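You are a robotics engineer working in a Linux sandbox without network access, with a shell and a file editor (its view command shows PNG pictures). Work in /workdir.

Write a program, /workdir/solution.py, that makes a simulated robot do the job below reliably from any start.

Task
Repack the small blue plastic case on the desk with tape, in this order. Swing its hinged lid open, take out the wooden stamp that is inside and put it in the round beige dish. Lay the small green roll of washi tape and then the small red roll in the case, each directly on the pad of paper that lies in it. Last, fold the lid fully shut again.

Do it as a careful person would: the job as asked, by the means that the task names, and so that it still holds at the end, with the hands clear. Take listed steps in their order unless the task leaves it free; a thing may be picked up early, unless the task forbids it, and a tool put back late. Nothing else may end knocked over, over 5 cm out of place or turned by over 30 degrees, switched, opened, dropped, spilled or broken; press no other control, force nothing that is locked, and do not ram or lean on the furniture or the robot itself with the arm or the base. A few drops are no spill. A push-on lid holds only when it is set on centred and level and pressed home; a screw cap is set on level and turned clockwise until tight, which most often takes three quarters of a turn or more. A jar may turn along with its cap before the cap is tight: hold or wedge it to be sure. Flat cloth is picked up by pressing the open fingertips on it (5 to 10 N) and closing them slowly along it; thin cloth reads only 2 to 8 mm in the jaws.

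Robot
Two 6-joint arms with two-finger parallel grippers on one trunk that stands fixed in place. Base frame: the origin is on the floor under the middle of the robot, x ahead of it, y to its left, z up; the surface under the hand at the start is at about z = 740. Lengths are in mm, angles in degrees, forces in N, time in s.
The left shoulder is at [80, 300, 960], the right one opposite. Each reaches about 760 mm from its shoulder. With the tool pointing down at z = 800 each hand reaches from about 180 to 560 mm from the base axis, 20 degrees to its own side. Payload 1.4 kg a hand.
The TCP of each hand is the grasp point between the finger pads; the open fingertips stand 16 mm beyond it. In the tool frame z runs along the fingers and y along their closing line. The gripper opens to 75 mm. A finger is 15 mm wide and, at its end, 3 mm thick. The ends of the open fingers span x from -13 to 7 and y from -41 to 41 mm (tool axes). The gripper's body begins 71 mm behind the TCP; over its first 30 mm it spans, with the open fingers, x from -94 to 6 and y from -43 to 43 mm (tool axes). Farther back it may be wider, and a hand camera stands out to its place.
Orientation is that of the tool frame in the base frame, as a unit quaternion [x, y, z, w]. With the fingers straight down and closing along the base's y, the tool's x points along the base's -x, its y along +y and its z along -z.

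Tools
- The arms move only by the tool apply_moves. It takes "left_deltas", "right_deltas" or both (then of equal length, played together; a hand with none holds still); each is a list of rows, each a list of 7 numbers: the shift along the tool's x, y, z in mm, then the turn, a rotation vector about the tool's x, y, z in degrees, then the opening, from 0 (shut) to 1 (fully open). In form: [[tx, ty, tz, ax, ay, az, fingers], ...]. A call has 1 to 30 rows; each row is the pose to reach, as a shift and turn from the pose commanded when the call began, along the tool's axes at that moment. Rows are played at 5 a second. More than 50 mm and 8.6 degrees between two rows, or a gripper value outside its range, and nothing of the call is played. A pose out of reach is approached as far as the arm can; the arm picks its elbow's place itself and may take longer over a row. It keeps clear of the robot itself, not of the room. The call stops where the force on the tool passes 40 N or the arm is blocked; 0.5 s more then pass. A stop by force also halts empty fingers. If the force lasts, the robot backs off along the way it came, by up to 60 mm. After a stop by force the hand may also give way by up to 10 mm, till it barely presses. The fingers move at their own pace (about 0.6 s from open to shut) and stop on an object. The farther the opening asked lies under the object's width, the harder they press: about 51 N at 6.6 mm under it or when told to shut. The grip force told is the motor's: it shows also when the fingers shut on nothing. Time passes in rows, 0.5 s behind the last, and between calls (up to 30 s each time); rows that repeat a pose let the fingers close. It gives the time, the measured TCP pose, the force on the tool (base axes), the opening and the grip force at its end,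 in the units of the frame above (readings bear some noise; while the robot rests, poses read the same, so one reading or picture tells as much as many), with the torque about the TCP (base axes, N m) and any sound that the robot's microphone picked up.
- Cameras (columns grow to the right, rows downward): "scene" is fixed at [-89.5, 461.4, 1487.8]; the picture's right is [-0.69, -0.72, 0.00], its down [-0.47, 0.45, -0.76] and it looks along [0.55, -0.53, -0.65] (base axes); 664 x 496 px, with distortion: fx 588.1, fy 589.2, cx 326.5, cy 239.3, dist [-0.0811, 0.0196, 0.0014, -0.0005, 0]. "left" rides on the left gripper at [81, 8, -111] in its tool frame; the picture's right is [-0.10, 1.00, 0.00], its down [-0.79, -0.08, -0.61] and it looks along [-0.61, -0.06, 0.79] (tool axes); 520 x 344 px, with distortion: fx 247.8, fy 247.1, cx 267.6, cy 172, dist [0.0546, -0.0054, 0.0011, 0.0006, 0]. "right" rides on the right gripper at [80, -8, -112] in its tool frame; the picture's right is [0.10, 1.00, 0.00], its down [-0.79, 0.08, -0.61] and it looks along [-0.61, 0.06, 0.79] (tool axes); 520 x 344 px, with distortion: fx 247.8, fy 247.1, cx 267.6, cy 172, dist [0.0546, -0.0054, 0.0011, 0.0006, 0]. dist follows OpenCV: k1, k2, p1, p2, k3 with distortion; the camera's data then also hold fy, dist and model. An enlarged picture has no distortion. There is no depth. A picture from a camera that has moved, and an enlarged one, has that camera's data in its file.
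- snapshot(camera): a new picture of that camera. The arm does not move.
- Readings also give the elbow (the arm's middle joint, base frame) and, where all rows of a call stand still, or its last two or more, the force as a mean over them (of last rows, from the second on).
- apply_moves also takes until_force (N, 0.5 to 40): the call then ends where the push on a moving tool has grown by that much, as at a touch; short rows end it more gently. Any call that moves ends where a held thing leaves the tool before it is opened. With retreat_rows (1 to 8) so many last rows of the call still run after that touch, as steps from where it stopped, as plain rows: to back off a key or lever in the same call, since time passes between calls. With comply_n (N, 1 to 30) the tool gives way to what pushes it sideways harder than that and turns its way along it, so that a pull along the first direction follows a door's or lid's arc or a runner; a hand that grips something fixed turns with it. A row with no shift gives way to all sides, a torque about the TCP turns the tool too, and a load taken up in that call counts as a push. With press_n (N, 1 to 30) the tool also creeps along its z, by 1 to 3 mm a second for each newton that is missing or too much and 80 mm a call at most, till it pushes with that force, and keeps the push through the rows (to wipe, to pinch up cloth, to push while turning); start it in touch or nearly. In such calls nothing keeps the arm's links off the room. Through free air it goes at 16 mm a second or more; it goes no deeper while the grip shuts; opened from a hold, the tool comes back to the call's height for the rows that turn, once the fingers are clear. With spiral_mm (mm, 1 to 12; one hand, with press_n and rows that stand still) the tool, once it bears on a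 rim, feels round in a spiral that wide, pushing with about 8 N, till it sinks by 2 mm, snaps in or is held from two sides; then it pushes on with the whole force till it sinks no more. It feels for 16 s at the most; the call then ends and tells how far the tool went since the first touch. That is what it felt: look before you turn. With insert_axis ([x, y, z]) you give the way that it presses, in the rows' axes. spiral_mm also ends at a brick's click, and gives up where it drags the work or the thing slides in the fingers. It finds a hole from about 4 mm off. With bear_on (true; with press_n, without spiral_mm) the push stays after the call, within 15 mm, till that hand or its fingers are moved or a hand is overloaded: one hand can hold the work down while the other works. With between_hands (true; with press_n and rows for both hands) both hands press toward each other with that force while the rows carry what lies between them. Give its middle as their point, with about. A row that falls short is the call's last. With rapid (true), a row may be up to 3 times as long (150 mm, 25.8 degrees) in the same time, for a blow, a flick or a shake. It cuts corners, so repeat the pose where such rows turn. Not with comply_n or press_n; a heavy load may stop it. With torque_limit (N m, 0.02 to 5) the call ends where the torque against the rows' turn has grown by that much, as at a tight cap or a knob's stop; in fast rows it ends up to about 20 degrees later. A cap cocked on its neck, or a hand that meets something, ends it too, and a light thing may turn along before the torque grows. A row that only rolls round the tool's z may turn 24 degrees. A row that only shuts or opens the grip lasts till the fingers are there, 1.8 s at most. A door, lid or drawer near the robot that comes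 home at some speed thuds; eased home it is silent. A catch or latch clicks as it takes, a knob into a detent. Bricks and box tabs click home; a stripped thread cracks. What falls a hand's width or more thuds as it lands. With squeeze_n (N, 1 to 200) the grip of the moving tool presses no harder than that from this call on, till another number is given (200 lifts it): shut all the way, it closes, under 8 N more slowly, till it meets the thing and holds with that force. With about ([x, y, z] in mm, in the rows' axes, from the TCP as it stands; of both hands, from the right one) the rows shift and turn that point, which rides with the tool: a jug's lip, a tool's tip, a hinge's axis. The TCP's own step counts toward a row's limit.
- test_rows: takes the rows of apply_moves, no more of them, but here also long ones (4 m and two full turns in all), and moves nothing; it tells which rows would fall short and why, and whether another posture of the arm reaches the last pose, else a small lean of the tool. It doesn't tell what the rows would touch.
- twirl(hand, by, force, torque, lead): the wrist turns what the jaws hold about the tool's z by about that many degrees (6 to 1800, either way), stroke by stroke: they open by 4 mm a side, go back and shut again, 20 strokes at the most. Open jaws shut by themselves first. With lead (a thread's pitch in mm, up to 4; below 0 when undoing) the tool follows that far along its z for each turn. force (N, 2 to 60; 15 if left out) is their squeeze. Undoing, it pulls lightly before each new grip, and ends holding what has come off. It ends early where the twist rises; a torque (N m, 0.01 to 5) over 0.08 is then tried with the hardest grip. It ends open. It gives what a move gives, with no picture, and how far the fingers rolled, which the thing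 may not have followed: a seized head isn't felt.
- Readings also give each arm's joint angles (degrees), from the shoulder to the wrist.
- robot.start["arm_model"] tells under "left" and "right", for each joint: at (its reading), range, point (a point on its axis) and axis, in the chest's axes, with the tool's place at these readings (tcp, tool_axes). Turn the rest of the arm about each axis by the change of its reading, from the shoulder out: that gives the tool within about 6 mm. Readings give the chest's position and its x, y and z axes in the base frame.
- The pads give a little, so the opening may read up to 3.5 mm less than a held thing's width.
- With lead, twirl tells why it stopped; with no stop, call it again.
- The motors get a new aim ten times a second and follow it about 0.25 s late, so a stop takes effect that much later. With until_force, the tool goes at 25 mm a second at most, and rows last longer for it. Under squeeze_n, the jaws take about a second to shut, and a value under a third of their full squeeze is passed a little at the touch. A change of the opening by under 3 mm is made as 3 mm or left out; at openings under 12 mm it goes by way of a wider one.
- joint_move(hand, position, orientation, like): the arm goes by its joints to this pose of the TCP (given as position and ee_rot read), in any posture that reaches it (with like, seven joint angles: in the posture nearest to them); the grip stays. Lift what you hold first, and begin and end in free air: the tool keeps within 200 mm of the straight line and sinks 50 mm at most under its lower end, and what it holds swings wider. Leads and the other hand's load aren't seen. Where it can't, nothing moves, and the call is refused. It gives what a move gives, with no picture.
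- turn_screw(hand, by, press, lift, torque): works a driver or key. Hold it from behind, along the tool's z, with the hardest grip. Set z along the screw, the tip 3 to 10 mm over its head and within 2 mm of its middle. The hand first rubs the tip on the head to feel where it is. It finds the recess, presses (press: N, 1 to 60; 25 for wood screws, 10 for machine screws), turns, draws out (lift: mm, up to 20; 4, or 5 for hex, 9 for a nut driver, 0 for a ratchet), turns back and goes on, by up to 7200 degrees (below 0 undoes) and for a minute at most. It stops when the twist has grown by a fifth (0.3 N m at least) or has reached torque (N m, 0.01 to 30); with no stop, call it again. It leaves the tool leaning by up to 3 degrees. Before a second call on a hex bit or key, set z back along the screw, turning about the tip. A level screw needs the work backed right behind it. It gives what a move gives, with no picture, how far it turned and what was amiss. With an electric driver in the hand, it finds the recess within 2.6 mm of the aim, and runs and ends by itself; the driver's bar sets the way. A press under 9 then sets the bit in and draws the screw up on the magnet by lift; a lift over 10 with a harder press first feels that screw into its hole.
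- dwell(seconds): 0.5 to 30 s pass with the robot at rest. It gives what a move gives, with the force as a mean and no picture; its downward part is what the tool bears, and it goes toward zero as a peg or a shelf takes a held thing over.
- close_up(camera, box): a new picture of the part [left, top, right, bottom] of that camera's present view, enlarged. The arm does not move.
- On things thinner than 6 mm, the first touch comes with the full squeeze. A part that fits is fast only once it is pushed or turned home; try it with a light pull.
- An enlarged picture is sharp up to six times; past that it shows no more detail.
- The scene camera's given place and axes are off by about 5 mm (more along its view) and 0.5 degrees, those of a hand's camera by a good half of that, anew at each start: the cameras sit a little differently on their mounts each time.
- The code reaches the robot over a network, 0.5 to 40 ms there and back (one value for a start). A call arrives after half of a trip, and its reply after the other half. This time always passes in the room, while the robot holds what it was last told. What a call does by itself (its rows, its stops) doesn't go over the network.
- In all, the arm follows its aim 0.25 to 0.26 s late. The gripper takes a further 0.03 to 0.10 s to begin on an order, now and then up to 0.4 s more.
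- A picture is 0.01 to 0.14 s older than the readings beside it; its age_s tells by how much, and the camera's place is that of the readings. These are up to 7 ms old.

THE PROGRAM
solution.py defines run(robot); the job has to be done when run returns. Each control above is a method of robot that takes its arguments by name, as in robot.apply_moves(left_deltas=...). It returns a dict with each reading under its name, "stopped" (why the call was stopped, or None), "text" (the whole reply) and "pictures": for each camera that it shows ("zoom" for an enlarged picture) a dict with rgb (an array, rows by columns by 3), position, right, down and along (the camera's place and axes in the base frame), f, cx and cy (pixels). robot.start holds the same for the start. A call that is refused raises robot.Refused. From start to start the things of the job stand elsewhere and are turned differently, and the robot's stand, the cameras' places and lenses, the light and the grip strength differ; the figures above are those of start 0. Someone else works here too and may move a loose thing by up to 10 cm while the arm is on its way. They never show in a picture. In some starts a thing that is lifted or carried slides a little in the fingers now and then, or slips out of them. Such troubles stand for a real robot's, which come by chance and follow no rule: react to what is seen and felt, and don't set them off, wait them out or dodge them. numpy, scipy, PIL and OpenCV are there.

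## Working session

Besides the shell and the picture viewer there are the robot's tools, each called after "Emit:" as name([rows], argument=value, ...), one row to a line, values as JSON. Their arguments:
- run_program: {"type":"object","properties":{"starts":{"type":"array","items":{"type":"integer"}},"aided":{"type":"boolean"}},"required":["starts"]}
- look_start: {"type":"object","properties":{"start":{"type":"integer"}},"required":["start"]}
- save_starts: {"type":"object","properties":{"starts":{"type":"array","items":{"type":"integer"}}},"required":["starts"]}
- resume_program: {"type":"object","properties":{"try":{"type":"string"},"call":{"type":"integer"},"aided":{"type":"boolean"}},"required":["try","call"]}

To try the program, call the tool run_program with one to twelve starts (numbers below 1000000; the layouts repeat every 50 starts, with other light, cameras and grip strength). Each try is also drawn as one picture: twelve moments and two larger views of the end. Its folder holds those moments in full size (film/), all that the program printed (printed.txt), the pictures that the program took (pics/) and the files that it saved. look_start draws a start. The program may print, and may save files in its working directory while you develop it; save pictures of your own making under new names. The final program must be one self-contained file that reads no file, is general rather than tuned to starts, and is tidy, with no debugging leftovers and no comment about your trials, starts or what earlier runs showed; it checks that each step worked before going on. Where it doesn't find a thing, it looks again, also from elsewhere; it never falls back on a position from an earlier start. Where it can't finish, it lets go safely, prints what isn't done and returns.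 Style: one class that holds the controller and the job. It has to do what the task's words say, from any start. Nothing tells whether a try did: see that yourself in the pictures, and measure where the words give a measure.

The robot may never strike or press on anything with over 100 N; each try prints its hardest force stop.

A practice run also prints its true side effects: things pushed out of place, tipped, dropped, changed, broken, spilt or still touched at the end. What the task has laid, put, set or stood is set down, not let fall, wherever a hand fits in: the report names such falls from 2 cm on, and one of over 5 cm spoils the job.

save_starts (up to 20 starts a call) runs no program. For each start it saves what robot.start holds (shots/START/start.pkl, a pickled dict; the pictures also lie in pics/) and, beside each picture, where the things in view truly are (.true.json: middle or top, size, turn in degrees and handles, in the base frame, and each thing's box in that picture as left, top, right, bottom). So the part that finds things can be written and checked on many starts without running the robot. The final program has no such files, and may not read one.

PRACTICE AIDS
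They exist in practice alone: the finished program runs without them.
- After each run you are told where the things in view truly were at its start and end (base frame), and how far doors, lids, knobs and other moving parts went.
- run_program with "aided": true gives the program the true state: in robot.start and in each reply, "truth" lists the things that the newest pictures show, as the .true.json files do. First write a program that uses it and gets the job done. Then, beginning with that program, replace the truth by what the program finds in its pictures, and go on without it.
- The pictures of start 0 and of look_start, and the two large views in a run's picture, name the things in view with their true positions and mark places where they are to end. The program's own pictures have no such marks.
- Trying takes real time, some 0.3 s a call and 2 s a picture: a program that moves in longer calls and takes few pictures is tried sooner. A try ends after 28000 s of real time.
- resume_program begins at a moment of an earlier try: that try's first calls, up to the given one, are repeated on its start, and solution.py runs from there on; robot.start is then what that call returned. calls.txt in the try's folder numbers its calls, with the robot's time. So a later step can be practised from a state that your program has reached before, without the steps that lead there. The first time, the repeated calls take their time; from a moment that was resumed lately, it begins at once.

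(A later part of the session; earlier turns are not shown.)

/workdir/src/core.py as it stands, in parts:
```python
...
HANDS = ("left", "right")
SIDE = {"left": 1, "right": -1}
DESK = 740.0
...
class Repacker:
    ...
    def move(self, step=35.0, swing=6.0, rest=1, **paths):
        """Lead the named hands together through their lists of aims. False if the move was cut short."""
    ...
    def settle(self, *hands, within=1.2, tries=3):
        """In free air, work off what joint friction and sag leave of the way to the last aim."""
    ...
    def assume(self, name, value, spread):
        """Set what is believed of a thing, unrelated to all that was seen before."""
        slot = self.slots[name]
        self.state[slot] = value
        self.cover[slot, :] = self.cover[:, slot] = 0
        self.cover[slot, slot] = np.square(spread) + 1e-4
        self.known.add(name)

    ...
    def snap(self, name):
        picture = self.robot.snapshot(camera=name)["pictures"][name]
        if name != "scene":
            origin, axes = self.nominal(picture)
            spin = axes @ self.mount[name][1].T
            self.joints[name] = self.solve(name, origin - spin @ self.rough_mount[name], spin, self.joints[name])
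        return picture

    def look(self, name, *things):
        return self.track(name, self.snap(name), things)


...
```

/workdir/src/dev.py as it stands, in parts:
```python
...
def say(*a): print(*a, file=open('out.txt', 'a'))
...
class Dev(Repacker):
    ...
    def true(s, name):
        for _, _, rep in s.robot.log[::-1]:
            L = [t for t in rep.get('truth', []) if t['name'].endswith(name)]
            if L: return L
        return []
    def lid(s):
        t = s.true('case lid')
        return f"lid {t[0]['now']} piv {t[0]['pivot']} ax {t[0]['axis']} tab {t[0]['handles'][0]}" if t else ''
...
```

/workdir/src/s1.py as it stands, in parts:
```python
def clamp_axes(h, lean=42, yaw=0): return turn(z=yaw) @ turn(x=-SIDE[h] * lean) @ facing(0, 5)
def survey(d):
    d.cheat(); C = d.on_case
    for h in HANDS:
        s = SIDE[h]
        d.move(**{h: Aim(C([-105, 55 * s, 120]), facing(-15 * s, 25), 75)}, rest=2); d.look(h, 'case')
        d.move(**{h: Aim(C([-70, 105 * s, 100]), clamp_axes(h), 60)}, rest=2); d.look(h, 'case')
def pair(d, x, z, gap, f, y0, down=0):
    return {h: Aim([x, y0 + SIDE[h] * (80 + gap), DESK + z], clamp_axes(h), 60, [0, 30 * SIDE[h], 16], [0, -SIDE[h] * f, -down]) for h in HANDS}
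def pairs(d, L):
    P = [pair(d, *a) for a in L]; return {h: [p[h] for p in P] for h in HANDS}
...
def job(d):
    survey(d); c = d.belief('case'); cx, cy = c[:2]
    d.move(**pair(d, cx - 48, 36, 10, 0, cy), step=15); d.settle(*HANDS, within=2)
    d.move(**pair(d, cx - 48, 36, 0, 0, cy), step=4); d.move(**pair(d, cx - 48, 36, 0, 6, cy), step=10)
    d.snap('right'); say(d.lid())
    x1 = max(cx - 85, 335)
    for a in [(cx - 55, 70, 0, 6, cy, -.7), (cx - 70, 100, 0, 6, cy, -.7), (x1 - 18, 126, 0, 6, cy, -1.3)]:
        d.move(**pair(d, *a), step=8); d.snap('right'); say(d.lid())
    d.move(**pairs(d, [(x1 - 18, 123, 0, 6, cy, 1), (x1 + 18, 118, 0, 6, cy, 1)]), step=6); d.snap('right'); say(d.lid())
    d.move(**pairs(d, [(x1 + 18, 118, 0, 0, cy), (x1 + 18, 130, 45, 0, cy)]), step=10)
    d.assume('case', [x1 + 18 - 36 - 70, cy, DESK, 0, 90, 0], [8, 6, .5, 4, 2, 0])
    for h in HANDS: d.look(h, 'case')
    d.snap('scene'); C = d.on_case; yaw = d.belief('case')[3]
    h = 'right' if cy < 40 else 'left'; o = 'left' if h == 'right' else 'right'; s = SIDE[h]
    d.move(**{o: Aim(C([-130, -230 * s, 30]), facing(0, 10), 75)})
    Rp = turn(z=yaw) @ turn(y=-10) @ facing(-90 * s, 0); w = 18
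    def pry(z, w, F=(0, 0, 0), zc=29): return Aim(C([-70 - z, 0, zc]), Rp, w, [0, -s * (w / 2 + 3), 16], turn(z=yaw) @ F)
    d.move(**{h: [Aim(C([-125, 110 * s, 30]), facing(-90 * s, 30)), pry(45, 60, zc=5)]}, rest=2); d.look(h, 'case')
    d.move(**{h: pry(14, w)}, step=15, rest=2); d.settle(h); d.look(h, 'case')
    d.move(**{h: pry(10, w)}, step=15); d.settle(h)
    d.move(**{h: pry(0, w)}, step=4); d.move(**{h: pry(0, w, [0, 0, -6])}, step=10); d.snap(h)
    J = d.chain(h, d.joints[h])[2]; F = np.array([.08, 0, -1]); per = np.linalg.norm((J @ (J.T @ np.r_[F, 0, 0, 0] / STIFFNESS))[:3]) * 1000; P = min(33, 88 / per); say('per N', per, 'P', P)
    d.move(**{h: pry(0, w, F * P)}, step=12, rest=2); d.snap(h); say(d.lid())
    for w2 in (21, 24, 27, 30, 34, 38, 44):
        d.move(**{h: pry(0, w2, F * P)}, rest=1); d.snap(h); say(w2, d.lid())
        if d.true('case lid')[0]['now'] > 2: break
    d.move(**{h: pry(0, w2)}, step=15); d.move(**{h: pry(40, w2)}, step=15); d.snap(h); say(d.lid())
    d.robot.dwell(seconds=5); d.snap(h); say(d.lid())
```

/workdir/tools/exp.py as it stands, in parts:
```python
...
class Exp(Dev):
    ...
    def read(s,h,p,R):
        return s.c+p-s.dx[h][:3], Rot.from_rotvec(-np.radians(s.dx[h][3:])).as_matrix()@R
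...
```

```bash
cd /workdir; python3 - <<'EOF'
s=open('src/s1.py').read()
s=s.replace('lean=42','lean=45').replace('clamp_axes(h), 60)','clamp_axes(h), 72)').replace('clamp_axes(h), 60, [0, 30 * SIDE[h], 16]','clamp_axes(h), 72, [0, 36 * SIDE[h], 16]')
a=s.index('    d.move(**pair(d, cx - 48, 36, 10'); b=s.index("    for h in HANDS: d.look(h, 'case')\n    d.snap('scene')")
s=s[:a]+'''    d.move(**pair(d, cx - 44, 24, 10, 0, cy), step=15); d.settle(*HANDS, within=2)
    d.move(**pair(d, cx - 44, 24, 0, 0, cy), step=4); d.move(**pair(d, cx - 44, 24, 0, 8, cy), step=10)
    d.snap('right'); say(d.lid())
    x1 = max(cx - 75, 345)
    for a in [(cx - 50, 70, 0, 8, cy, -.7), (cx - 60, 105, 0, 8, cy, -.7), (x1 - 10, 135, 0, 8, cy, -1.3)]:
        d.move(**pair(d, *a), step=8); d.snap('right'); say(d.lid())
    for a in [(x1 - 10, 118, 0, 8, cy, 0), (x1 + 5, 115, 0, 8, cy, 1)]:
        d.move(**pair(d, *a), step=5); d.snap('right'); say(d.lid())
    d.move(**pairs(d, [(x1 + 5, 118, 0, 0, cy), (x1 + 5, 130, 45, 0, cy)]), step=10)
    d.assume('case', [x1 + 5 - 24 - 70, cy, DESK, 0, 90, 0], [8, 6, .5, 4, 2, 0])
'''+s[b:]
s=s.replace("    d.snap('scene'); C","    if d.true('case lid')[0]['pivot'][2] > 750: return\n    d.snap('scene'); C")
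open('src/s1.py','w').write(s)
EOF
cat src/core.py src/dev.py src/s1.py > solution.py
```

```text
(no output)
```

Emit:
run_program(starts=[1], aided=true)

```text
start 1: the program ran to its end; ended at 60 s after 51 calls; force stops 0; side effects: project case tipped; paper pad tipped; rubber stamp tipped; project case was pushed out of place; paper pad was pushed out of place; picture: runs/029_start1/film.png
truly, at the start (base frame, mm): autumn leaves project case lid middle [459.0, 20.0, 798.0], turned to -0.0 degrees (shut 0.0, open 170.0); rubber stamp middle [460.0, 20.0, 771.0], turned -180.0 degrees; sorting dish middle [430.0, 244.0, 758.0], turned -64.0 degrees; washi tape middle [390.0, -263.0, 747.0], turned -9.0 degrees; paper pad middle [460.0, 20.0, 750.0], turned -90.0 degrees; washi tape middle [535.0, -223.0, 747.0], turned 105.0 degrees; class card middle [400.0, -380.0, 741.0], turned -180.0 degrees; sequin packet middle [536.0, 435.0, 875.0], turned 179.0 degrees; sequin packet middle [532.0, 437.0, 846.0], turned 180.0 degrees; sequin packet middle [536.0, 436.0, 817.0], turned 178.0 degrees; basket middle [535.0, 440.0, 802.0], turned -90.0 degrees; sequin packet middle [531.0, 443.0, 788.0], turned -179.0 degrees; sequin packet middle [532.0, 439.0, 759.0], turned -178.0 degrees; stapler arm middle [635.0, 289.0, 781.0], turned to -0.0 degrees (shut 0.0, open 9.0); stapler middle [635.0, 290.0, 756.0], turned -100.0 degrees; coloured pencil middle [648.0, 164.0, 910.0], turned -176.0 degrees
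truly, at the end (base frame, mm): autumn leaves project case lid middle [423.0, 17.0, 811.0], turned to 2.6 degrees (shut 0.0, open 170.0); rubber stamp middle [394.0, 18.0, 769.0], turned 177.0 degrees; sorting dish middle [430.0, 244.0, 758.0], turned -64.0 degrees; washi tape middle [390.0, -263.0, 747.0], turned -9.0 degrees; paper pad middle [372.0, 19.0, 799.0], turned -93.0 degrees; washi tape middle [535.0, -223.0, 747.0], turned 105.0 degrees; project case middle [390.0, 18.0, 810.0], turned -93.0 degrees; sequin packet middle [536.0, 435.0, 875.0], turned 179.0 degrees; sequin packet middle [532.0, 437.0, 846.0], turned 180.0 degrees; coloured pencil middle [648.0, 164.0, 910.0], turned -176.0 degrees; coloured pencil middle [646.0, 148.0, 910.0], turned -117.0 degrees; gem box middle [665.0, -15.0, 982.0], turned -90.0 degrees; coloured pencil middle [662.0, 170.0, 910.0], turned 124.0 degrees; sequin packet middle [536.0, 436.0, 817.0], turned 178.0 degrees; coloured pencil middle [658.0, 140.0, 910.0], turned -56.0 degrees; pen cup middle [660.0, 155.0, 890.0], turned 180.0 degrees
truly, parts that move: autumn leaves project case lid turns from 0 (shut) to 170 (open) degrees: -0 at the start, -0 to 2.6 on the way, 2.6 at the end; stapler arm turns from 0 (shut) to 9 (open) degrees: -0 at the start, -0 to -0 on the way, -0 at the end
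```

```bash
cd /workdir; cat runs/029_start1/out.txt | cut -c1-200 | tail -n +9
```

```text
  #9 12.5 l tip [416.   84.  788.1] err [-0.2 -0.5 -1.4] defl 2 F [-3.9, 1.0, 1.3] w 72.0 0.1
  #9 12.5 r tip [415.1 -44.3 790.6] err [-1.1  0.3  1.1] defl 4 F [-3.4, -1.5, 0.8] w 72.0 0.1
  #10 13.8 l tip [415.6  74.7 788. ] err [-0.5  0.2 -1.4] defl 3 F [-4.5, 1.0, 1.8] w 72.0 0.1
  #10 13.8 r tip [414.8 -35.6 791. ] err [-1.3 -1.   1.5] defl 5 F [-3.1, -1.7, 2.0] w 72.0 0.1
  #11 15.6 l tip [416.3  75.8 786.8] err [ 0.1  1.2 -2.6] defl 34 F [-2.1, 8.9, 2.2] w 72.5 2.9
  #11 15.6 r tip [415.6 -36.2 789.5] err [-0.6 -1.5  0.1] defl 35 F [-2.7, -9.2, 1.1] w 72.5 2.5
lid -0.0 piv [533.0, 20.0, 797.0] ax [0.0, 1.0, 0.0] tab [385.0, 20.0, 798.0]
  #13 17.7 l tip [406.4  76.7 830.5] err [-3.7  2.1 -4.7] defl 42 F [-0.9, 8.6, -3.4] w 72.5 3.0
  #13 17.7 r tip [412.  -36.1 833.8] err [ 1.7 -1.5 -1.6] defl 42 F [0.8, -8.1, -3.2] w 72.5 3.4
lid -0.0 piv [533.0, 21.0, 792.0] ax [-0.01, 1.0, 0.0] tab [397.0, 20.0, 850.0]
  #15 19.5 l tip [399.1  76.1 865.2] err [-1.   1.5 -5.1] defl 41 F [1.1, 8.5, -2.7] w 72.5 3.5
  #15 19.5 r tip [400.6 -36.9 867.7] err [ 0.5 -2.2 -2.7] defl 41 F [2.6, -9.3, -1.7] w 72.5 3.3
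lid -0.0 piv [510.0, 15.0, 779.0] ax [0.04, 1.0, 0.0] tab [407.0, 19.0, 884.0]
  #17 21.4 l tip [375.1  77.  897.4] err [-0.   2.5 -2.9] defl 39 F [5.2, 8.3, -2.5] w 72.8 3.3
  #17 21.4 r tip [378.4 -36.9 900.6] err [ 3.2 -2.3  0.1] defl 39 F [4.7, -8.0, -1.8] w 72.8 3.0
lid 0.0 piv [405.0, 13.0, 746.0] ax [0.05, 1.0, -0.04] tab [416.0, 18.0, 894.0]
  #19 23.2 l tip [374.6  76.2 886.9] err [-0.6  1.7  3.5] defl 27 F [-0.8, 8.5, 3.4] w 72.5 2.1
  #19 23.2 r tip [375.1 -37.4 885.4] err [-0.1 -2.7  2. ] defl 30 F [-0.8, -9.2, 3.6] w 72.5 2.2
lid -0.0 piv [411.0, 17.0, 738.0] ax [0.05, 1.0, 0.0] tab [412.0, 17.0, 886.0]
  #21 24.9 l tip [384.1  76.  878.1] err [-5.9  1.4 -2.2] defl 27 F [-4.1, 7.8, 1.2] w 72.5 1.7
  #21 24.9 r tip [383.8 -36.9 877.1] err [-6.1 -2.  -3.1] defl 29 F [-3.4, -8.7, 0.9] w 72.5 3.1
lid -0.0 piv [418.0, 17.0, 738.0] ax [0.04, 1.0, 0.0] tab [419.0, 17.0, 886.0]
  #23 27.9 l tip [390.  119.3 891.7] err [-0.1 -0.2 -3.7] defl 9 F [0.5, 0.0, -2.0] w 72.0 0.1
  #23 27.9 r tip [388.2 -80.1 892.5] err [-1.8 -0.4 -2.9] defl 6 F [0.2, 0.9, -1.3] w 72.0 0.1
  #24 look left {'case': 122} case [291.9  20.6 740.1  -3.   90.4  -0. ] dq [-0.3 -2.1  1.3  0.8 -0.2 -2.2] lid -0.0 piv [419.0, 17.0, 738.0] ax [0.05, 1.0, 0.0] tab [420.0, 17.0, 886.0]
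  #25 look right {'case': 117} case [290.6  20.9 740.3  -2.6  90.8  -0. ] dq [ 0.1 -0.  -0.3  1.3  1.2  0.5] lid -0.0 piv [419.0, 17.0, 738.0] ax [0.05, 1.0, 0.0] tab [420.0, 17.0, 886.0]
  #27 30.4 l tip [402.  244.8 938.9] err [-1.6 -1.2 -0.9] defl 6 F [-0.1, -0.1, -2.2] w 75.0 0.1
  #28 35.8 r tip [398.5  16.9 933.7] err [-2.2  0.8  2.7] defl 5 F [-4.8, -6.0, -1.6] w 60.0 0.0
  #29 look right {'case': 139} case [290.8  21.  740.3  -2.6  90.8  -0. ] dq [ 0.   0.1 -0.2  0.8  1.   0.4] lid -0.0 piv [419.0, 17.0, 738.0] ax [0.05, 1.0, 0.0] tab [420.0, 17.0, 886.0]
  #30 37.5 r tip [401.   15.8 892.9] err [-2.4  0.  -3. ] defl 6 F [3.4, 4.6, 0.4] w 17.5 0.0
  #31 38.4 r tip [402.6  13.8 894.6] err [-0.8 -1.9 -1.3] defl 3 F [-4.0, -3.7, -1.3] w 17.5 0.1
  #32 39.3 r tip [404.2  17.5 899.2] err [0.6 1.6 3.2] defl 3 F [1.8, 0.6, 0.8] w 17.5 0.1
  #33 40.2 r tip [404.5  16.8 897.1] err [1.  0.8 1.2] defl 7 F [-0.1, 1.1, 2.4] w 17.5 0.1
  #34 look right {'case': 133} case [290.8  21.3 740.3  -2.7  90.8  -0. ] dq [ 0.1  0.1 -0.   0.5  0.8  0.5] lid -0.0 piv [419.0, 17.0, 738.0] ax [0.05, 1.0, 0.0] tab [420.0, 17.0, 886.0]
  #35 41.3 r tip [403.3  16.6 891.6] err [-0.3  0.4 -0.4] defl 5 F [1.0, 0.3, 1.9] w 17.5 0.2
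  #36 42.6 r tip [404.   16.7 883.3] err [0.6 0.5 1.3] defl 5 F [0.5, 1.9, 1.1] w 17.5 0.1
  #37 44.1 r tip [403.9  17.5 884.2] err [0.4 1.2 2.3] defl 27 F [2.0, 3.4, 8.8] w 17.5 0.0
per N 3.4441297525122754 P 25.550721466230925
  #39 47.1 r tip [404.1  17.  887.3] err [0.6 0.8 5.4] defl 92 F [-5.6, -2.5, 26.0] w 17.2 0.1
lid -0.0 piv [419.0, 17.0, 738.0] ax [0.05, 1.0, 0.0] tab [420.0, 17.0, 886.0]
  #41 48.0 r tip [406.   17.  887.8] err [0.9 0.9 5.5] defl 91 F [-5.6, -3.2, 26.3] w 20.8 0.0
21 lid 0.0 piv [419.0, 17.0, 738.0] ax [0.05, 1.0, 0.0] tab [420.0, 17.0, 886.0]
  #43 48.9 r tip [406.7  17.4 887.6] err [0.3 1.3 5.1] defl 90 F [-5.2, -1.9, 26.5] w 22.2 0.0
24 lid 0.6 piv [419.0, 17.0, 738.0] ax [0.05, 1.0, 0.0] tab [422.0, 17.0, 886.0]
  #45 49.9 r tip [408.4  16.9 888.5] err [0.4 1.1 5.7] defl 91 F [-5.2, -1.7, 25.1] w 27.0 0.1
27 lid 2.6 piv [419.0, 17.0, 738.0] ax [0.05, 1.0, 0.0] tab [427.0, 17.0, 886.0]
  #47 52.8 r tip [407.9  15.4 883.5] err [ 0.1 -0.5  0.8] defl 3 F [1.4, 3.2, 2.7] w 27.2 0.1
  #48 54.1 r tip [409.8  14.9 926.3] err [ 1.3 -1.1  3.6] defl 6 F [-6.2, -5.9, -2.1] w 27.2 0.0
lid 2.6 piv [419.0, 17.0, 738.0] ax [0.05, 1.0, 0.0] tab [427.0, 17.0, 886.0]
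lid 2.6 piv [419.0, 17.0, 738.0] ax [0.05, 1.0, 0.0] tab [427.0, 17.0, 886.0]
```

```bash
cd /workdir && ls && wc -l src/*.py && cat src/core.py
```

```text
pics
runs
shots
solution.py
src
start0
tools
view
  446 src/core.py
   47 src/dev.py
   46 src/s1.py
  539 total
import cv2
import numpy as np
from scipy.ndimage import gaussian_filter, map_coordinates
from scipy.spatial.transform import Rotation

HANDS = ("left", "right")
SIDE = {"left": 1, "right": -1}
DESK = 740.0

JOINTS = [0, 1, 3, 4, 5, 6]
STIFFNESS = np.array([80.0, 80.0, 80.0, 10.0, 10.0, 10.0])
DEAD_BAND = np.array([0.22, 0.6, 0.42, 0.3, 0.33, 0.3])
LINK_FLEX = 0.12
TIP = np.array([0.0, 0.0, 16.0])
CORNER = np.array([-5.3, 0.0, 16.0])

HEEL = np.array([70.0, 0.0, 0.0])
HINGE = np.array([72.0, 0.0, 57.0])


def turn(x=0.0, y=0.0, z=0.0):
    """Rotation matrix of a rotation vector in degrees."""
    return cv2.Rodrigues(np.radians([x, y, z], dtype=float))[0]


def turn_between(start, end):
    return Rotation.from_matrix(end @ start.T).as_rotvec(degrees=True)


def facing(yaw, pitch):
    """Tool axes with the fingers down, swung by pitch toward the heading yaw."""
    return turn(z=yaw) @ turn(y=-pitch) @ np.diag([-1.0, 1.0, -1.0])


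def block(xs, ys, zs):
    return np.array([[x, y, z] for x in xs for y in ys for z in zs], float)


def prism(a, b, radius, zs, steps=5):
    """Corners of an upright prism over a rounded rectangle of half sides a and b."""
    ring = [(sx * (a - radius + radius * np.cos(t)), sy * (b - radius + radius * np.sin(t)))
            for sx in (1, -1) for sy in (1, -1) for t in np.linspace(0, np.pi / 2, steps)]
    return np.array([[x, y, z] for x, y in ring for z in zs])


BODY = prism(69.8, 79.7, 11.5, (0, 56))
LID = block((-69.5, 69.5), (-79.5, 79.5), (56, 59))
TAB = block((-78, -69.5), (-20, 20), (56, 59.5))
LABEL = block((-70.1,), (-45.8, 45.8), (15.4, 36.5))
ROLL = prism(24, 24, 24, (0, 15), 9)


class Aim:
    """A pose for a point of the tool, with the jaws' opening and the force to exert there."""

    def __init__(self, at, axes, width=None, point=TIP, force=(0, 0, 0)):
        self.at, self.axes, self.width = np.array(at, float), axes, width
        self.point, self.force = np.array(point, float), np.array(force, float)


class Repacker:
    def __init__(self, robot):
        self.robot = robot
        self.now = start = robot.start
        self.chest = np.array(start["chest position"], float), np.array(start["chest axes"], float).T
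        self.joints, self.sent, self.width, self.mount, self.seen_at = {}, {}, {}, {}, {}
        self.bias = {h: np.zeros(6) for h in HANDS}
        self.way = {h: np.zeros(6) for h in HANDS}
        self.goal, self.load, self.rough_mount = {}, {}, {}
        self.take_reading(start)
        self.slots, spreads = {}, []
        for name, spread in (("left", [2.0] * 6 + [0.5] * 3 + [0.4] * 3), ("right", [2.0] * 6 + [0.5] * 3 + [0.4] * 3),
                             ("scene", [5] * 3 + [0.5] * 3), ("case", [0] * 6), ("dish", [0] * 4), ("green", [0] * 4),
                             ("red", [0] * 4), ("stamp", [0] * 4), ("pad", [0] * 4)):
            self.slots[name] = np.arange(len(spreads), len(spreads) + len(spread))
            spreads += spread
        self.state = np.zeros(len(spreads))
        self.cover = np.diag(np.square(spreads) + 1e-4)
        self.known = set()
        for hand in HANDS:
            self.resync(hand)
            self.width[hand] = min(75.0, start[hand + "_width"])
            self.find_mount(hand)

    # ------------------------------------------------------------------ arms

    def chain(self, hand, angles):
        """TCP position, axes and Jacobian (m and rad) at these joint angles."""
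        model = self.robot.start["arm_model"][hand]
        shift, spin = self.chest
        points, axes = [], []
        for joint, angle in zip(JOINTS, angles):
            axis, point = np.array(model["axis"][joint]), np.array(model["point"][joint])
            axis = axis / np.linalg.norm(axis)
            points.append(spin @ point + shift)
            axes.append(spin @ axis)
            step = turn(*axis * (angle - model["at"][joint]))
            shift, spin = spin @ (point - step @ point) + shift, spin @ step
        tcp, axes = spin @ np.array(model["tcp"]) + shift, np.array(axes)
        u, _, v = np.linalg.svd(np.array(model["tool_axes"]).T)
        return tcp, spin @ u @ v, np.vstack([np.cross(axes, tcp - np.array(points)).T / 1000, axes.T])

    def solve(self, hand, tcp, axes, angles):
        """Joint angles for a pose, starting from nearby ones."""
        for _ in range(25):
            at, spin, jacobian = self.chain(hand, angles)
            miss = np.r_[(tcp - at) / 1000, np.radians(turn_between(spin, axes))]
            if np.abs(miss).max() < 2e-5:
                break
            step = np.degrees(np.linalg.solve(jacobian.T @ jacobian + 1e-5 * np.eye(6), jacobian.T @ miss))
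            angles = angles + step / max(1.0, np.abs(step).max() / 20)
        return angles

    def take_reading(self, reply):
        self.now = reply
        for hand in HANDS:
            axes = Rotation.from_quat(reply[hand + "_ee_rot"]).as_matrix()
            rough = np.array(reply[hand + "_joint angles"])[JOINTS]
            self.joints[hand] = self.solve(hand, np.array(reply[hand + "_position"]), axes, rough)

    def resync(self, hand):
        """After a stop the robot aims at where the arm stands."""
        self.sent[hand] = self.joints[hand].copy()
        self.bias[hand], self.way[hand] = np.zeros(6), np.zeros(6)
        self.goal[hand], self.load[hand] = None, np.zeros(6)

    def true_joints(self, hand, state=None):
        state = self.state if state is None else state
        return self.joints[hand] + state[self.slots[hand][:6]] - LINK_FLEX * (self.sent[hand] - self.joints[hand])

    def where(self, hand, point=TIP):
        """Where a point of the tool truly is, and the tool's axes."""
        tcp, axes, _ = self.chain(hand, self.true_joints(hand))
        return tcp + axes @ point, axes

    def command(self, hand, angles, load):
        """Joint command that holds the arm at these true angles under a load (N and N m at the TCP)."""
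        bend = np.degrees(self.chain(hand, angles)[2].T @ load / STIFFNESS)
        lead = self.bias[hand] + DEAD_BAND * self.way[hand]
        return angles - self.state[self.slots[hand][:6]] + (1 + LINK_FLEX) * bend + lead

    def move(self, step=35.0, swing=6.0, rest=1, **paths):
        """Lead the named hands together through their lists of aims. False if the move was cut short."""
        paths = {h: p if isinstance(p, list) else [p] for h, p in paths.items()}
        angles = {h: self.true_joints(h) if self.goal[h] is None else self.goal[h] for h in paths}
        rows = []
        for aims in zip(*paths.values()):
            legs, count = {}, 1
            for hand, aim in zip(paths, aims):
                tcp, axes, _ = self.chain(hand, angles[hand])
                begin, twist = tcp + axes @ aim.point, turn_between(axes, aim.axes)
                load = np.r_[aim.force, np.cross(aim.axes @ aim.point / 1000, aim.force)]
                legs[hand] = aim, begin, axes, twist, self.load[hand], load
                effort = 6 * np.linalg.norm(load[:3] - self.load[hand][:3])
                count = max(count, int(np.ceil((np.linalg.norm(aim.at - begin) + effort) / step)),
                            int(np.ceil(np.linalg.norm(twist) / swing)))
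            for part in np.arange(1, count + 1) / count:
                row = {}
                for hand, (aim, begin, axes, twist, old, new) in legs.items():
                    spin = turn(*twist * part) @ axes
                    reached = self.solve(hand, begin + (aim.at - begin) * part - spin @ aim.point, spin, angles[hand])
                    self.way[hand] = np.clip(self.way[hand] + (reached - angles[hand]) / 0.3, -1, 1)
                    angles[hand], self.load[hand] = reached, old + (new - old) * part
                    if aim.width is not None:
                        self.width[hand] = aim.width
                    row[hand] = self.command(hand, reached, self.load[hand]), self.width[hand]
                rows.append(row)
        self.goal.update(angles)
        return self.play(rows + rows[-1:] * rest)

    def play(self, rows):
        """Send rows of joint commands and openings, split so that they keep the robot's limits."""
        hands = list(rows[0])
        poses, before = [], {h: self.sent[h] for h in hands}
        for row in rows:
            count = 1
            for hand in hands:
                a, b = self.chain(hand, before[hand]), self.chain(hand, row[hand][0])
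                count = max(count, int(np.ceil(np.linalg.norm(b[0] - a[0]) / 45)),
                            int(np.ceil(np.linalg.norm(turn_between(a[1], b[1])) / 7.5)))
            for part in np.arange(1, count + 1) / count:
                poses.append({h: (before[h] + (row[h][0] - before[h]) * part, row[h][1]) for h in hands})
            before = {h: row[h][0] for h in hands}
        for first in range(0, len(poses), 30):
            batch, deltas = poses[first:first + 30], {}
            for hand in hands:
                origin, axes, _ = self.chain(hand, self.sent[hand])
                deltas[hand + "_deltas"] = lines = []
                for pose in batch:
                    tcp, spin, _ = self.chain(hand, pose[hand][0])
                    line = np.r_[axes.T @ (tcp - origin), axes.T @ turn_between(axes, spin), pose[hand][1] / 75]
                    lines.append(line.tolist())
            self.take_reading(self.robot.apply_moves(**deltas))
            self.sent.update({h: batch[-1][h][0] for h in hands})
            if self.now["stopped"] or "out of reach" in self.now["text"]:
                for hand in HANDS if self.now["stopped"] else hands:
                    self.resync(hand)
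                return False
        return True

    def settle(self, *hands, within=1.2, tries=3):
        """In free air, work off what joint friction and sag leave of the way to the last aim."""
        for _ in range(tries):
            row = {}
            for hand in hands:
                if self.goal[hand] is None:
                    continue
                tcp, axes, _ = self.chain(hand, self.goal[hand])
                if np.linalg.norm(tcp + axes @ TIP - self.where(hand)[0]) < within:
                    continue
                miss = self.goal[hand] - self.true_joints(hand)
                way = np.where(np.abs(miss) > 0.08, np.sign(miss), self.way[hand])
                self.bias[hand] += np.where(way * self.way[hand] > 0.5, 0.85, 0.3) * miss
                self.way[hand] = way
                row[hand] = self.command(hand, self.goal[hand], self.load[hand]), self.width[hand]
            if not row:
                break
            self.play([row, row])

    def grip(self, hand, width, rows=1):
        self.width[hand] = width
        return self.play([{hand: (self.sent[hand], width)}] * rows)

    # ---------------------------------------------------------------- vision

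    @staticmethod
    def project(camera, points):
        lens, origin, axes = camera
        local = (points - origin) @ axes
        x, y = local[:, :2].T / np.maximum(local[:, 2], 5)
        k1, k2, p1, p2 = lens.get("dist", np.zeros(5))[:4]
        r = np.minimum(x * x + y * y, 3)
        gain = 1 + k1 * r + k2 * r * r
        return np.c_[lens["f"] * (x * gain + 2 * p1 * x * y + p2 * (r + 2 * x * x)) + lens["cx"],
                     lens.get("fy", lens["f"]) * (y * gain + p1 * (r + 2 * y * y) + 2 * p2 * x * y) + lens["cy"]]

    @staticmethod
    def nominal(picture):
        axes = Rotation.from_matrix(np.array([picture["right"], picture["down"], picture["along"]]).T).as_matrix()
        return np.array(picture["position"], float), axes

    def camera(self, name, picture, state):
        """Lens, position and axes of a camera, with the errors that the state holds."""
        errors = state[self.slots[name]]
        if name == "scene":
            origin, axes = self.nominal(picture)
            return picture, origin + errors[:3], turn(*errors[3:]) @ axes
        tcp, spin, _ = self.chain(name, self.true_joints(name, state))
        origin, axes = self.mount[name]
        return picture, tcp + spin @ (origin + errors[6:9]), spin @ turn(*errors[9:]) @ axes

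    @staticmethod
    def find_edges(image, pixels, normals, reach, contrast):
        """Along each normal, the place where the image falls most steeply."""
        steps = np.arange(-reach - 2, reach + 2.1, 0.5)
        line = pixels[:, None] + normals[:, None] * steps[None, :, None]
        values = map_coordinates(image, [line[..., 1], line[..., 0]], order=1, mode="nearest")
        fall, steps = values[:, :-4] - values[:, 4:], steps[2:-2]
        best = np.argmax(fall * np.exp(-0.5 * (steps / reach) ** 2), 1).clip(1, len(steps) - 2)
        a, b, c = (fall[np.arange(len(best)), best + i] for i in (-1, 0, 1))
        found = pixels + normals * (steps[best] + 0.25 * np.clip((a - c) / (a - 2 * b + c - 1e-9), -2, 2))[:, None]
        inside = (found > 3).all(1) & (found < np.array(image.shape[::-1]) - 4).all(1)
        return found, (b > contrast) & inside

    def find_mount(self, hand):
        """Place the hand's camera in the tool frame by the outline of the open fingertips."""
        picture = self.robot.start["pictures"][hand]
        tcp, spin, _ = self.chain(hand, self.joints[hand])
        origin, axes = self.nominal(picture)
        origin, axes = spin.T @ (origin - tcp), spin.T @ axes
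        dark = -gaussian_filter(picture["rgb"].max(2) / 255, 0.7)
        points, along, sense = [], [], []
        for side in (1, -1):
            rim = np.array([[6.3, 5.2, 0], [5.9, 2.7, 16], [5.9, 0, 16], [-5.3, 0, 16], [-22.3, 0, -4]])
            rim[:, 1] = side * (rim[:, 1] + self.now[hand + "_width"] / 2)
            for i, count in enumerate((8, 2, 5, 10)):
                for part in np.linspace(0.15, 0.85, count) if count > 2 else (0.35, 0.65):
                    points.append(rim[i] + (rim[i + 1] - rim[i]) * part)
                    along.append(rim[i + 1] - rim[i])
                    sense.append(-side)
        points, along, shift = np.array(points), np.array(along), np.zeros(3)
        for reach in (16, 12, 8, 4, 2):
            def shown(offset, spots=points):
                return self.project((picture, origin + offset, axes), spots)
            tangent = shown(shift, points + 0.01 * along) - shown(shift)
            normals = tangent[:, ::-1] * [1, -1] * (np.array(sense) / np.linalg.norm(tangent, axis=1))[:, None]
            found, good = self.find_edges(dark, shown(shift), normals, reach, 0.08)
            shift, _ = self.regress(lambda s: ((shown(s) - found) * normals).sum(1)[good], shift, np.zeros(3),
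                                    np.eye(3) * (reach / 16) ** 2, reach / 4, 1.0, 6)
        self.mount[hand] = origin + shift, axes
        self.rough_mount[hand] = origin

    @staticmethod
    def regress(residual, value, prior, information, scale, sigma, rounds):
        """Robust Gauss-Newton fit against a Gaussian prior; also gives the information gained."""
        miss = residual(value)
        slopes = np.array([(residual(value + 0.01 * unit) - miss) / 0.01 for unit in np.eye(len(value))]).T
        begin = value
        for _ in range(rounds):
            weights = 1 / (1 + ((miss + slopes @ (value - begin)) / scale) ** 2) / sigma ** 2
            gained = slopes.T @ (slopes * weights[:, None])
            pull = information @ (prior - begin) - slopes.T @ (weights * miss)
            value = begin + np.linalg.solve(information + gained, pull)
        return value, gained

    def assume(self, name, value, spread):
        """Set what is believed of a thing, unrelated to all that was seen before."""
        slot = self.slots[name]
        self.state[slot] = value
        self.cover[slot, :] = self.cover[:, slot] = 0
        self.cover[slot, slot] = np.square(spread) + 1e-4
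        self.known.add(name)

    def doubt(self, name, spread):
        slot = self.slots[name][:len(spread)]
        self.cover[slot, slot] += np.square(spread)

    def belief(self, name):
        return self.state[self.slots[name]].copy()

    def on_case(self, points, pose=None, lid=False):
        """Base coordinates of points of the case's body or lid. Pose: x, y, z, yaw, tilt, lid angle."""
        pose = self.belief("case") if pose is None else pose
        points = np.array(points, float)
        if lid:
            points = (points - HINGE) @ turn(y=pose[5]).T + HINGE
        return ((points - HEEL) @ turn(y=pose[4]).T + HEEL) @ turn(z=pose[3]).T + pose[:3]

    def solids(self, name, state):
        """The convex parts of a thing, in base coordinates."""
        pose = state[self.slots[name]]
        if name == "case":
            return [self.on_case(LID, pose, True), self.on_case(BODY, pose), self.on_case(TAB, pose, True),
                    self.on_case(LABEL, pose)]
        return [SHAPES[name] @ turn(z=pose[3]).T + pose[:3]]

    @staticmethod
    def colours(picture):
        """Maps in which each thing stands out, scaled so that the desk is white."""
        image = gaussian_filter(picture["rgb"].astype(np.float32), (0.7, 0.7, 0))
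        top, low = image.max(2), image.min(2)
        pale = (top > 0.7 * np.percentile(top, 90)) & (top - low < 0.25 * top) & (top < 252)
        r, g, b = np.moveaxis(image / np.median(image[pale] if pale.sum() > 200 else image.reshape(-1, 3), 0), 2, 0)
        return {"light": (r + g + b) / 3, "case": b - r, "red": r - g, "green": g - (r + b) / 2, "dish": r - b,
                "stamp": r - b}

    def silhouette(self, camera, solid, covers):
        """Points on the outline of a convex solid, as mixes of its corners, with their pixels and normals."""
        lens, origin, axes = camera

        def flat(points):
            local = (points - origin) @ axes
            return (lens["f"] * local[:, :2] / np.maximum(local[:, 2:], 5)).astype(np.float32)
        if ((solid - origin) @ axes[:, 2]).min() < 10:
            return np.zeros((0, len(solid))), np.zeros((0, 2)), np.zeros((0, 2))
        corners, unit = flat(solid), np.eye(len(solid))
        ring = cv2.convexHull(corners, returnPoints=False).ravel()
        mix, along, owed = [], [], 0.0
        for i, j in zip(ring, np.roll(ring, -1)):
            length = min(600.0, np.linalg.norm(corners[i] - corners[j]))
            owed += length / 4
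            count = int(owed)
            owed -= count
            for part in (np.arange(count) + 0.5) / max(count, 1):
                if length < 20 or min(part, 1 - part) * length > 3:
                    mix.append(unit[i] * (1 - part) + unit[j] * part)
                    along.append(solid[j] - solid[i])
        mix, along = np.reshape(mix, (-1, len(solid))), np.reshape(along, (-1, 3))
        pixels = self.project(camera, mix @ solid)
        tangent = self.project(camera, mix @ solid + 0.01 * along) - pixels
        normals = tangent[:, ::-1] * [1, -1] / (np.linalg.norm(tangent, axis=1)[:, None] + 1e-12)
        free = (pixels > 0).all(1) & (pixels < lens["rgb"].shape[1::-1]).all(1)
        spots = flat(mix @ solid)
        for cover, margin in covers:
            hull = cv2.convexHull(flat(cover))
            for i in np.flatnonzero(free):
                free[i] = cv2.pointPolygonTest(hull, spots[i].tolist(), True) < margin
        return mix[free], pixels[free], normals[free]

    def match(self, name, picture, maps, things, state, reach):
        """Pair outline points of the things with edges in the picture."""
        camera = self.camera(name, picture, state)
        case = self.solids("case", state) if "case" in self.known else []
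        pairs = []
        for thing in things:
            solids = self.solids(thing, state)
            if thing == "case":
                jobs = [(0, [(case[1], 1), (case[2], -1)], 1), (1, [(case[0], -1.5), (case[2], -1)], 1)]
                front = np.cross(case[3][1] - case[3][0], case[3][2] - case[3][0])
                if reach <= 6 and front @ (camera[1] - case[3][0]) > 30 * np.linalg.norm(front):
                    jobs.append((3, [], -1))
            else:
                jobs = [(0, [(part, -2) for part in case[:2]], 1)]
            for part, covers, sign in jobs:
                mix, pixels, normals = self.silhouette(camera, solids[part], covers)
                if len(mix):
                    found, good = self.find_edges(sign * maps[thing], pixels, normals, reach, 0.06)
                    beyond = found + 3 * normals
                    good &= map_coordinates(maps["light"], beyond.T[::-1], order=1, mode="nearest") > 0.45
                    pairs.append((thing, part, mix[good], found[good], normals[good]))
        return pairs

    def track(self, name, picture, things):
        """Fit the things' outlines to a picture, and with them the camera's and the arm's errors."""
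        if name != "scene":
            travel = np.abs(self.joints[name] - self.seen_at.get(name, self.joints[name]))
            self.doubt(name, 0.08 + 0.008 * travel + 0.002 * travel.max())
            self.seen_at[name] = self.joints[name].copy()
        maps, state = self.colours(picture), self.state.copy()
        used = np.concatenate([self.slots[n] for n in (name, *things)])
        information = np.linalg.inv(self.cover[np.ix_(used, used)])

        def residual(values):
            trial = state.copy()
            trial[used] = values
            camera = self.camera(name, picture, trial)
            solids = {thing: self.solids(thing, trial) for thing in things}
            return np.concatenate([((self.project(camera, mix @ solids[thing][part]) - found) * normals).sum(1)
                                   for thing, part, mix, found, normals in pairs])
        for reach in (25, 18, 10, 6, 3, 2):
            pairs = self.match(name, picture, maps, things, state, reach)
            if sum(len(pair[2]) for pair in pairs) < 8:
                return dict.fromkeys(things, 0)
            state[used], gained = self.regress(residual, state[used], self.state[used], information, reach / 4,
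                                               1.5 + reach / 4, 5)
        gain = self.cover[:, used] @ information
        self.state += gain @ (state[used] - self.state[used])
        self.cover -= gain @ (self.cover[np.ix_(used, used)] - np.linalg.inv(information + gained)) @ gain.T
        self.cover = (self.cover + self.cover.T) / 2
        self.pairs = pairs
        return {thing: sum(len(pair[2]) for pair in pairs if pair[0] == thing) for thing in things}

    def snap(self, name):
        picture = self.robot.snapshot(camera=name)["pictures"][name]
        if name != "scene":
            origin, axes = self.nominal(picture)
            spin = axes @ self.mount[name][1].T
            self.joints[name] = self.solve(name, origin - spin @ self.rough_mount[name], spin, self.joints[name])
        return picture

    def look(self, name, *things):
        return self.track(name, self.snap(name), things)


SHAPES = {"green": ROLL, "red": ROLL, "dish": np.vstack([prism(36, 36, 36, (0,), 9), prism(48, 48, 48, (36,), 9)]),
          "stamp": block((-25, 25), (-18, 18), (0, 30)), "pad": block((-55, 55), (-65, 65), (0, 12))}
```

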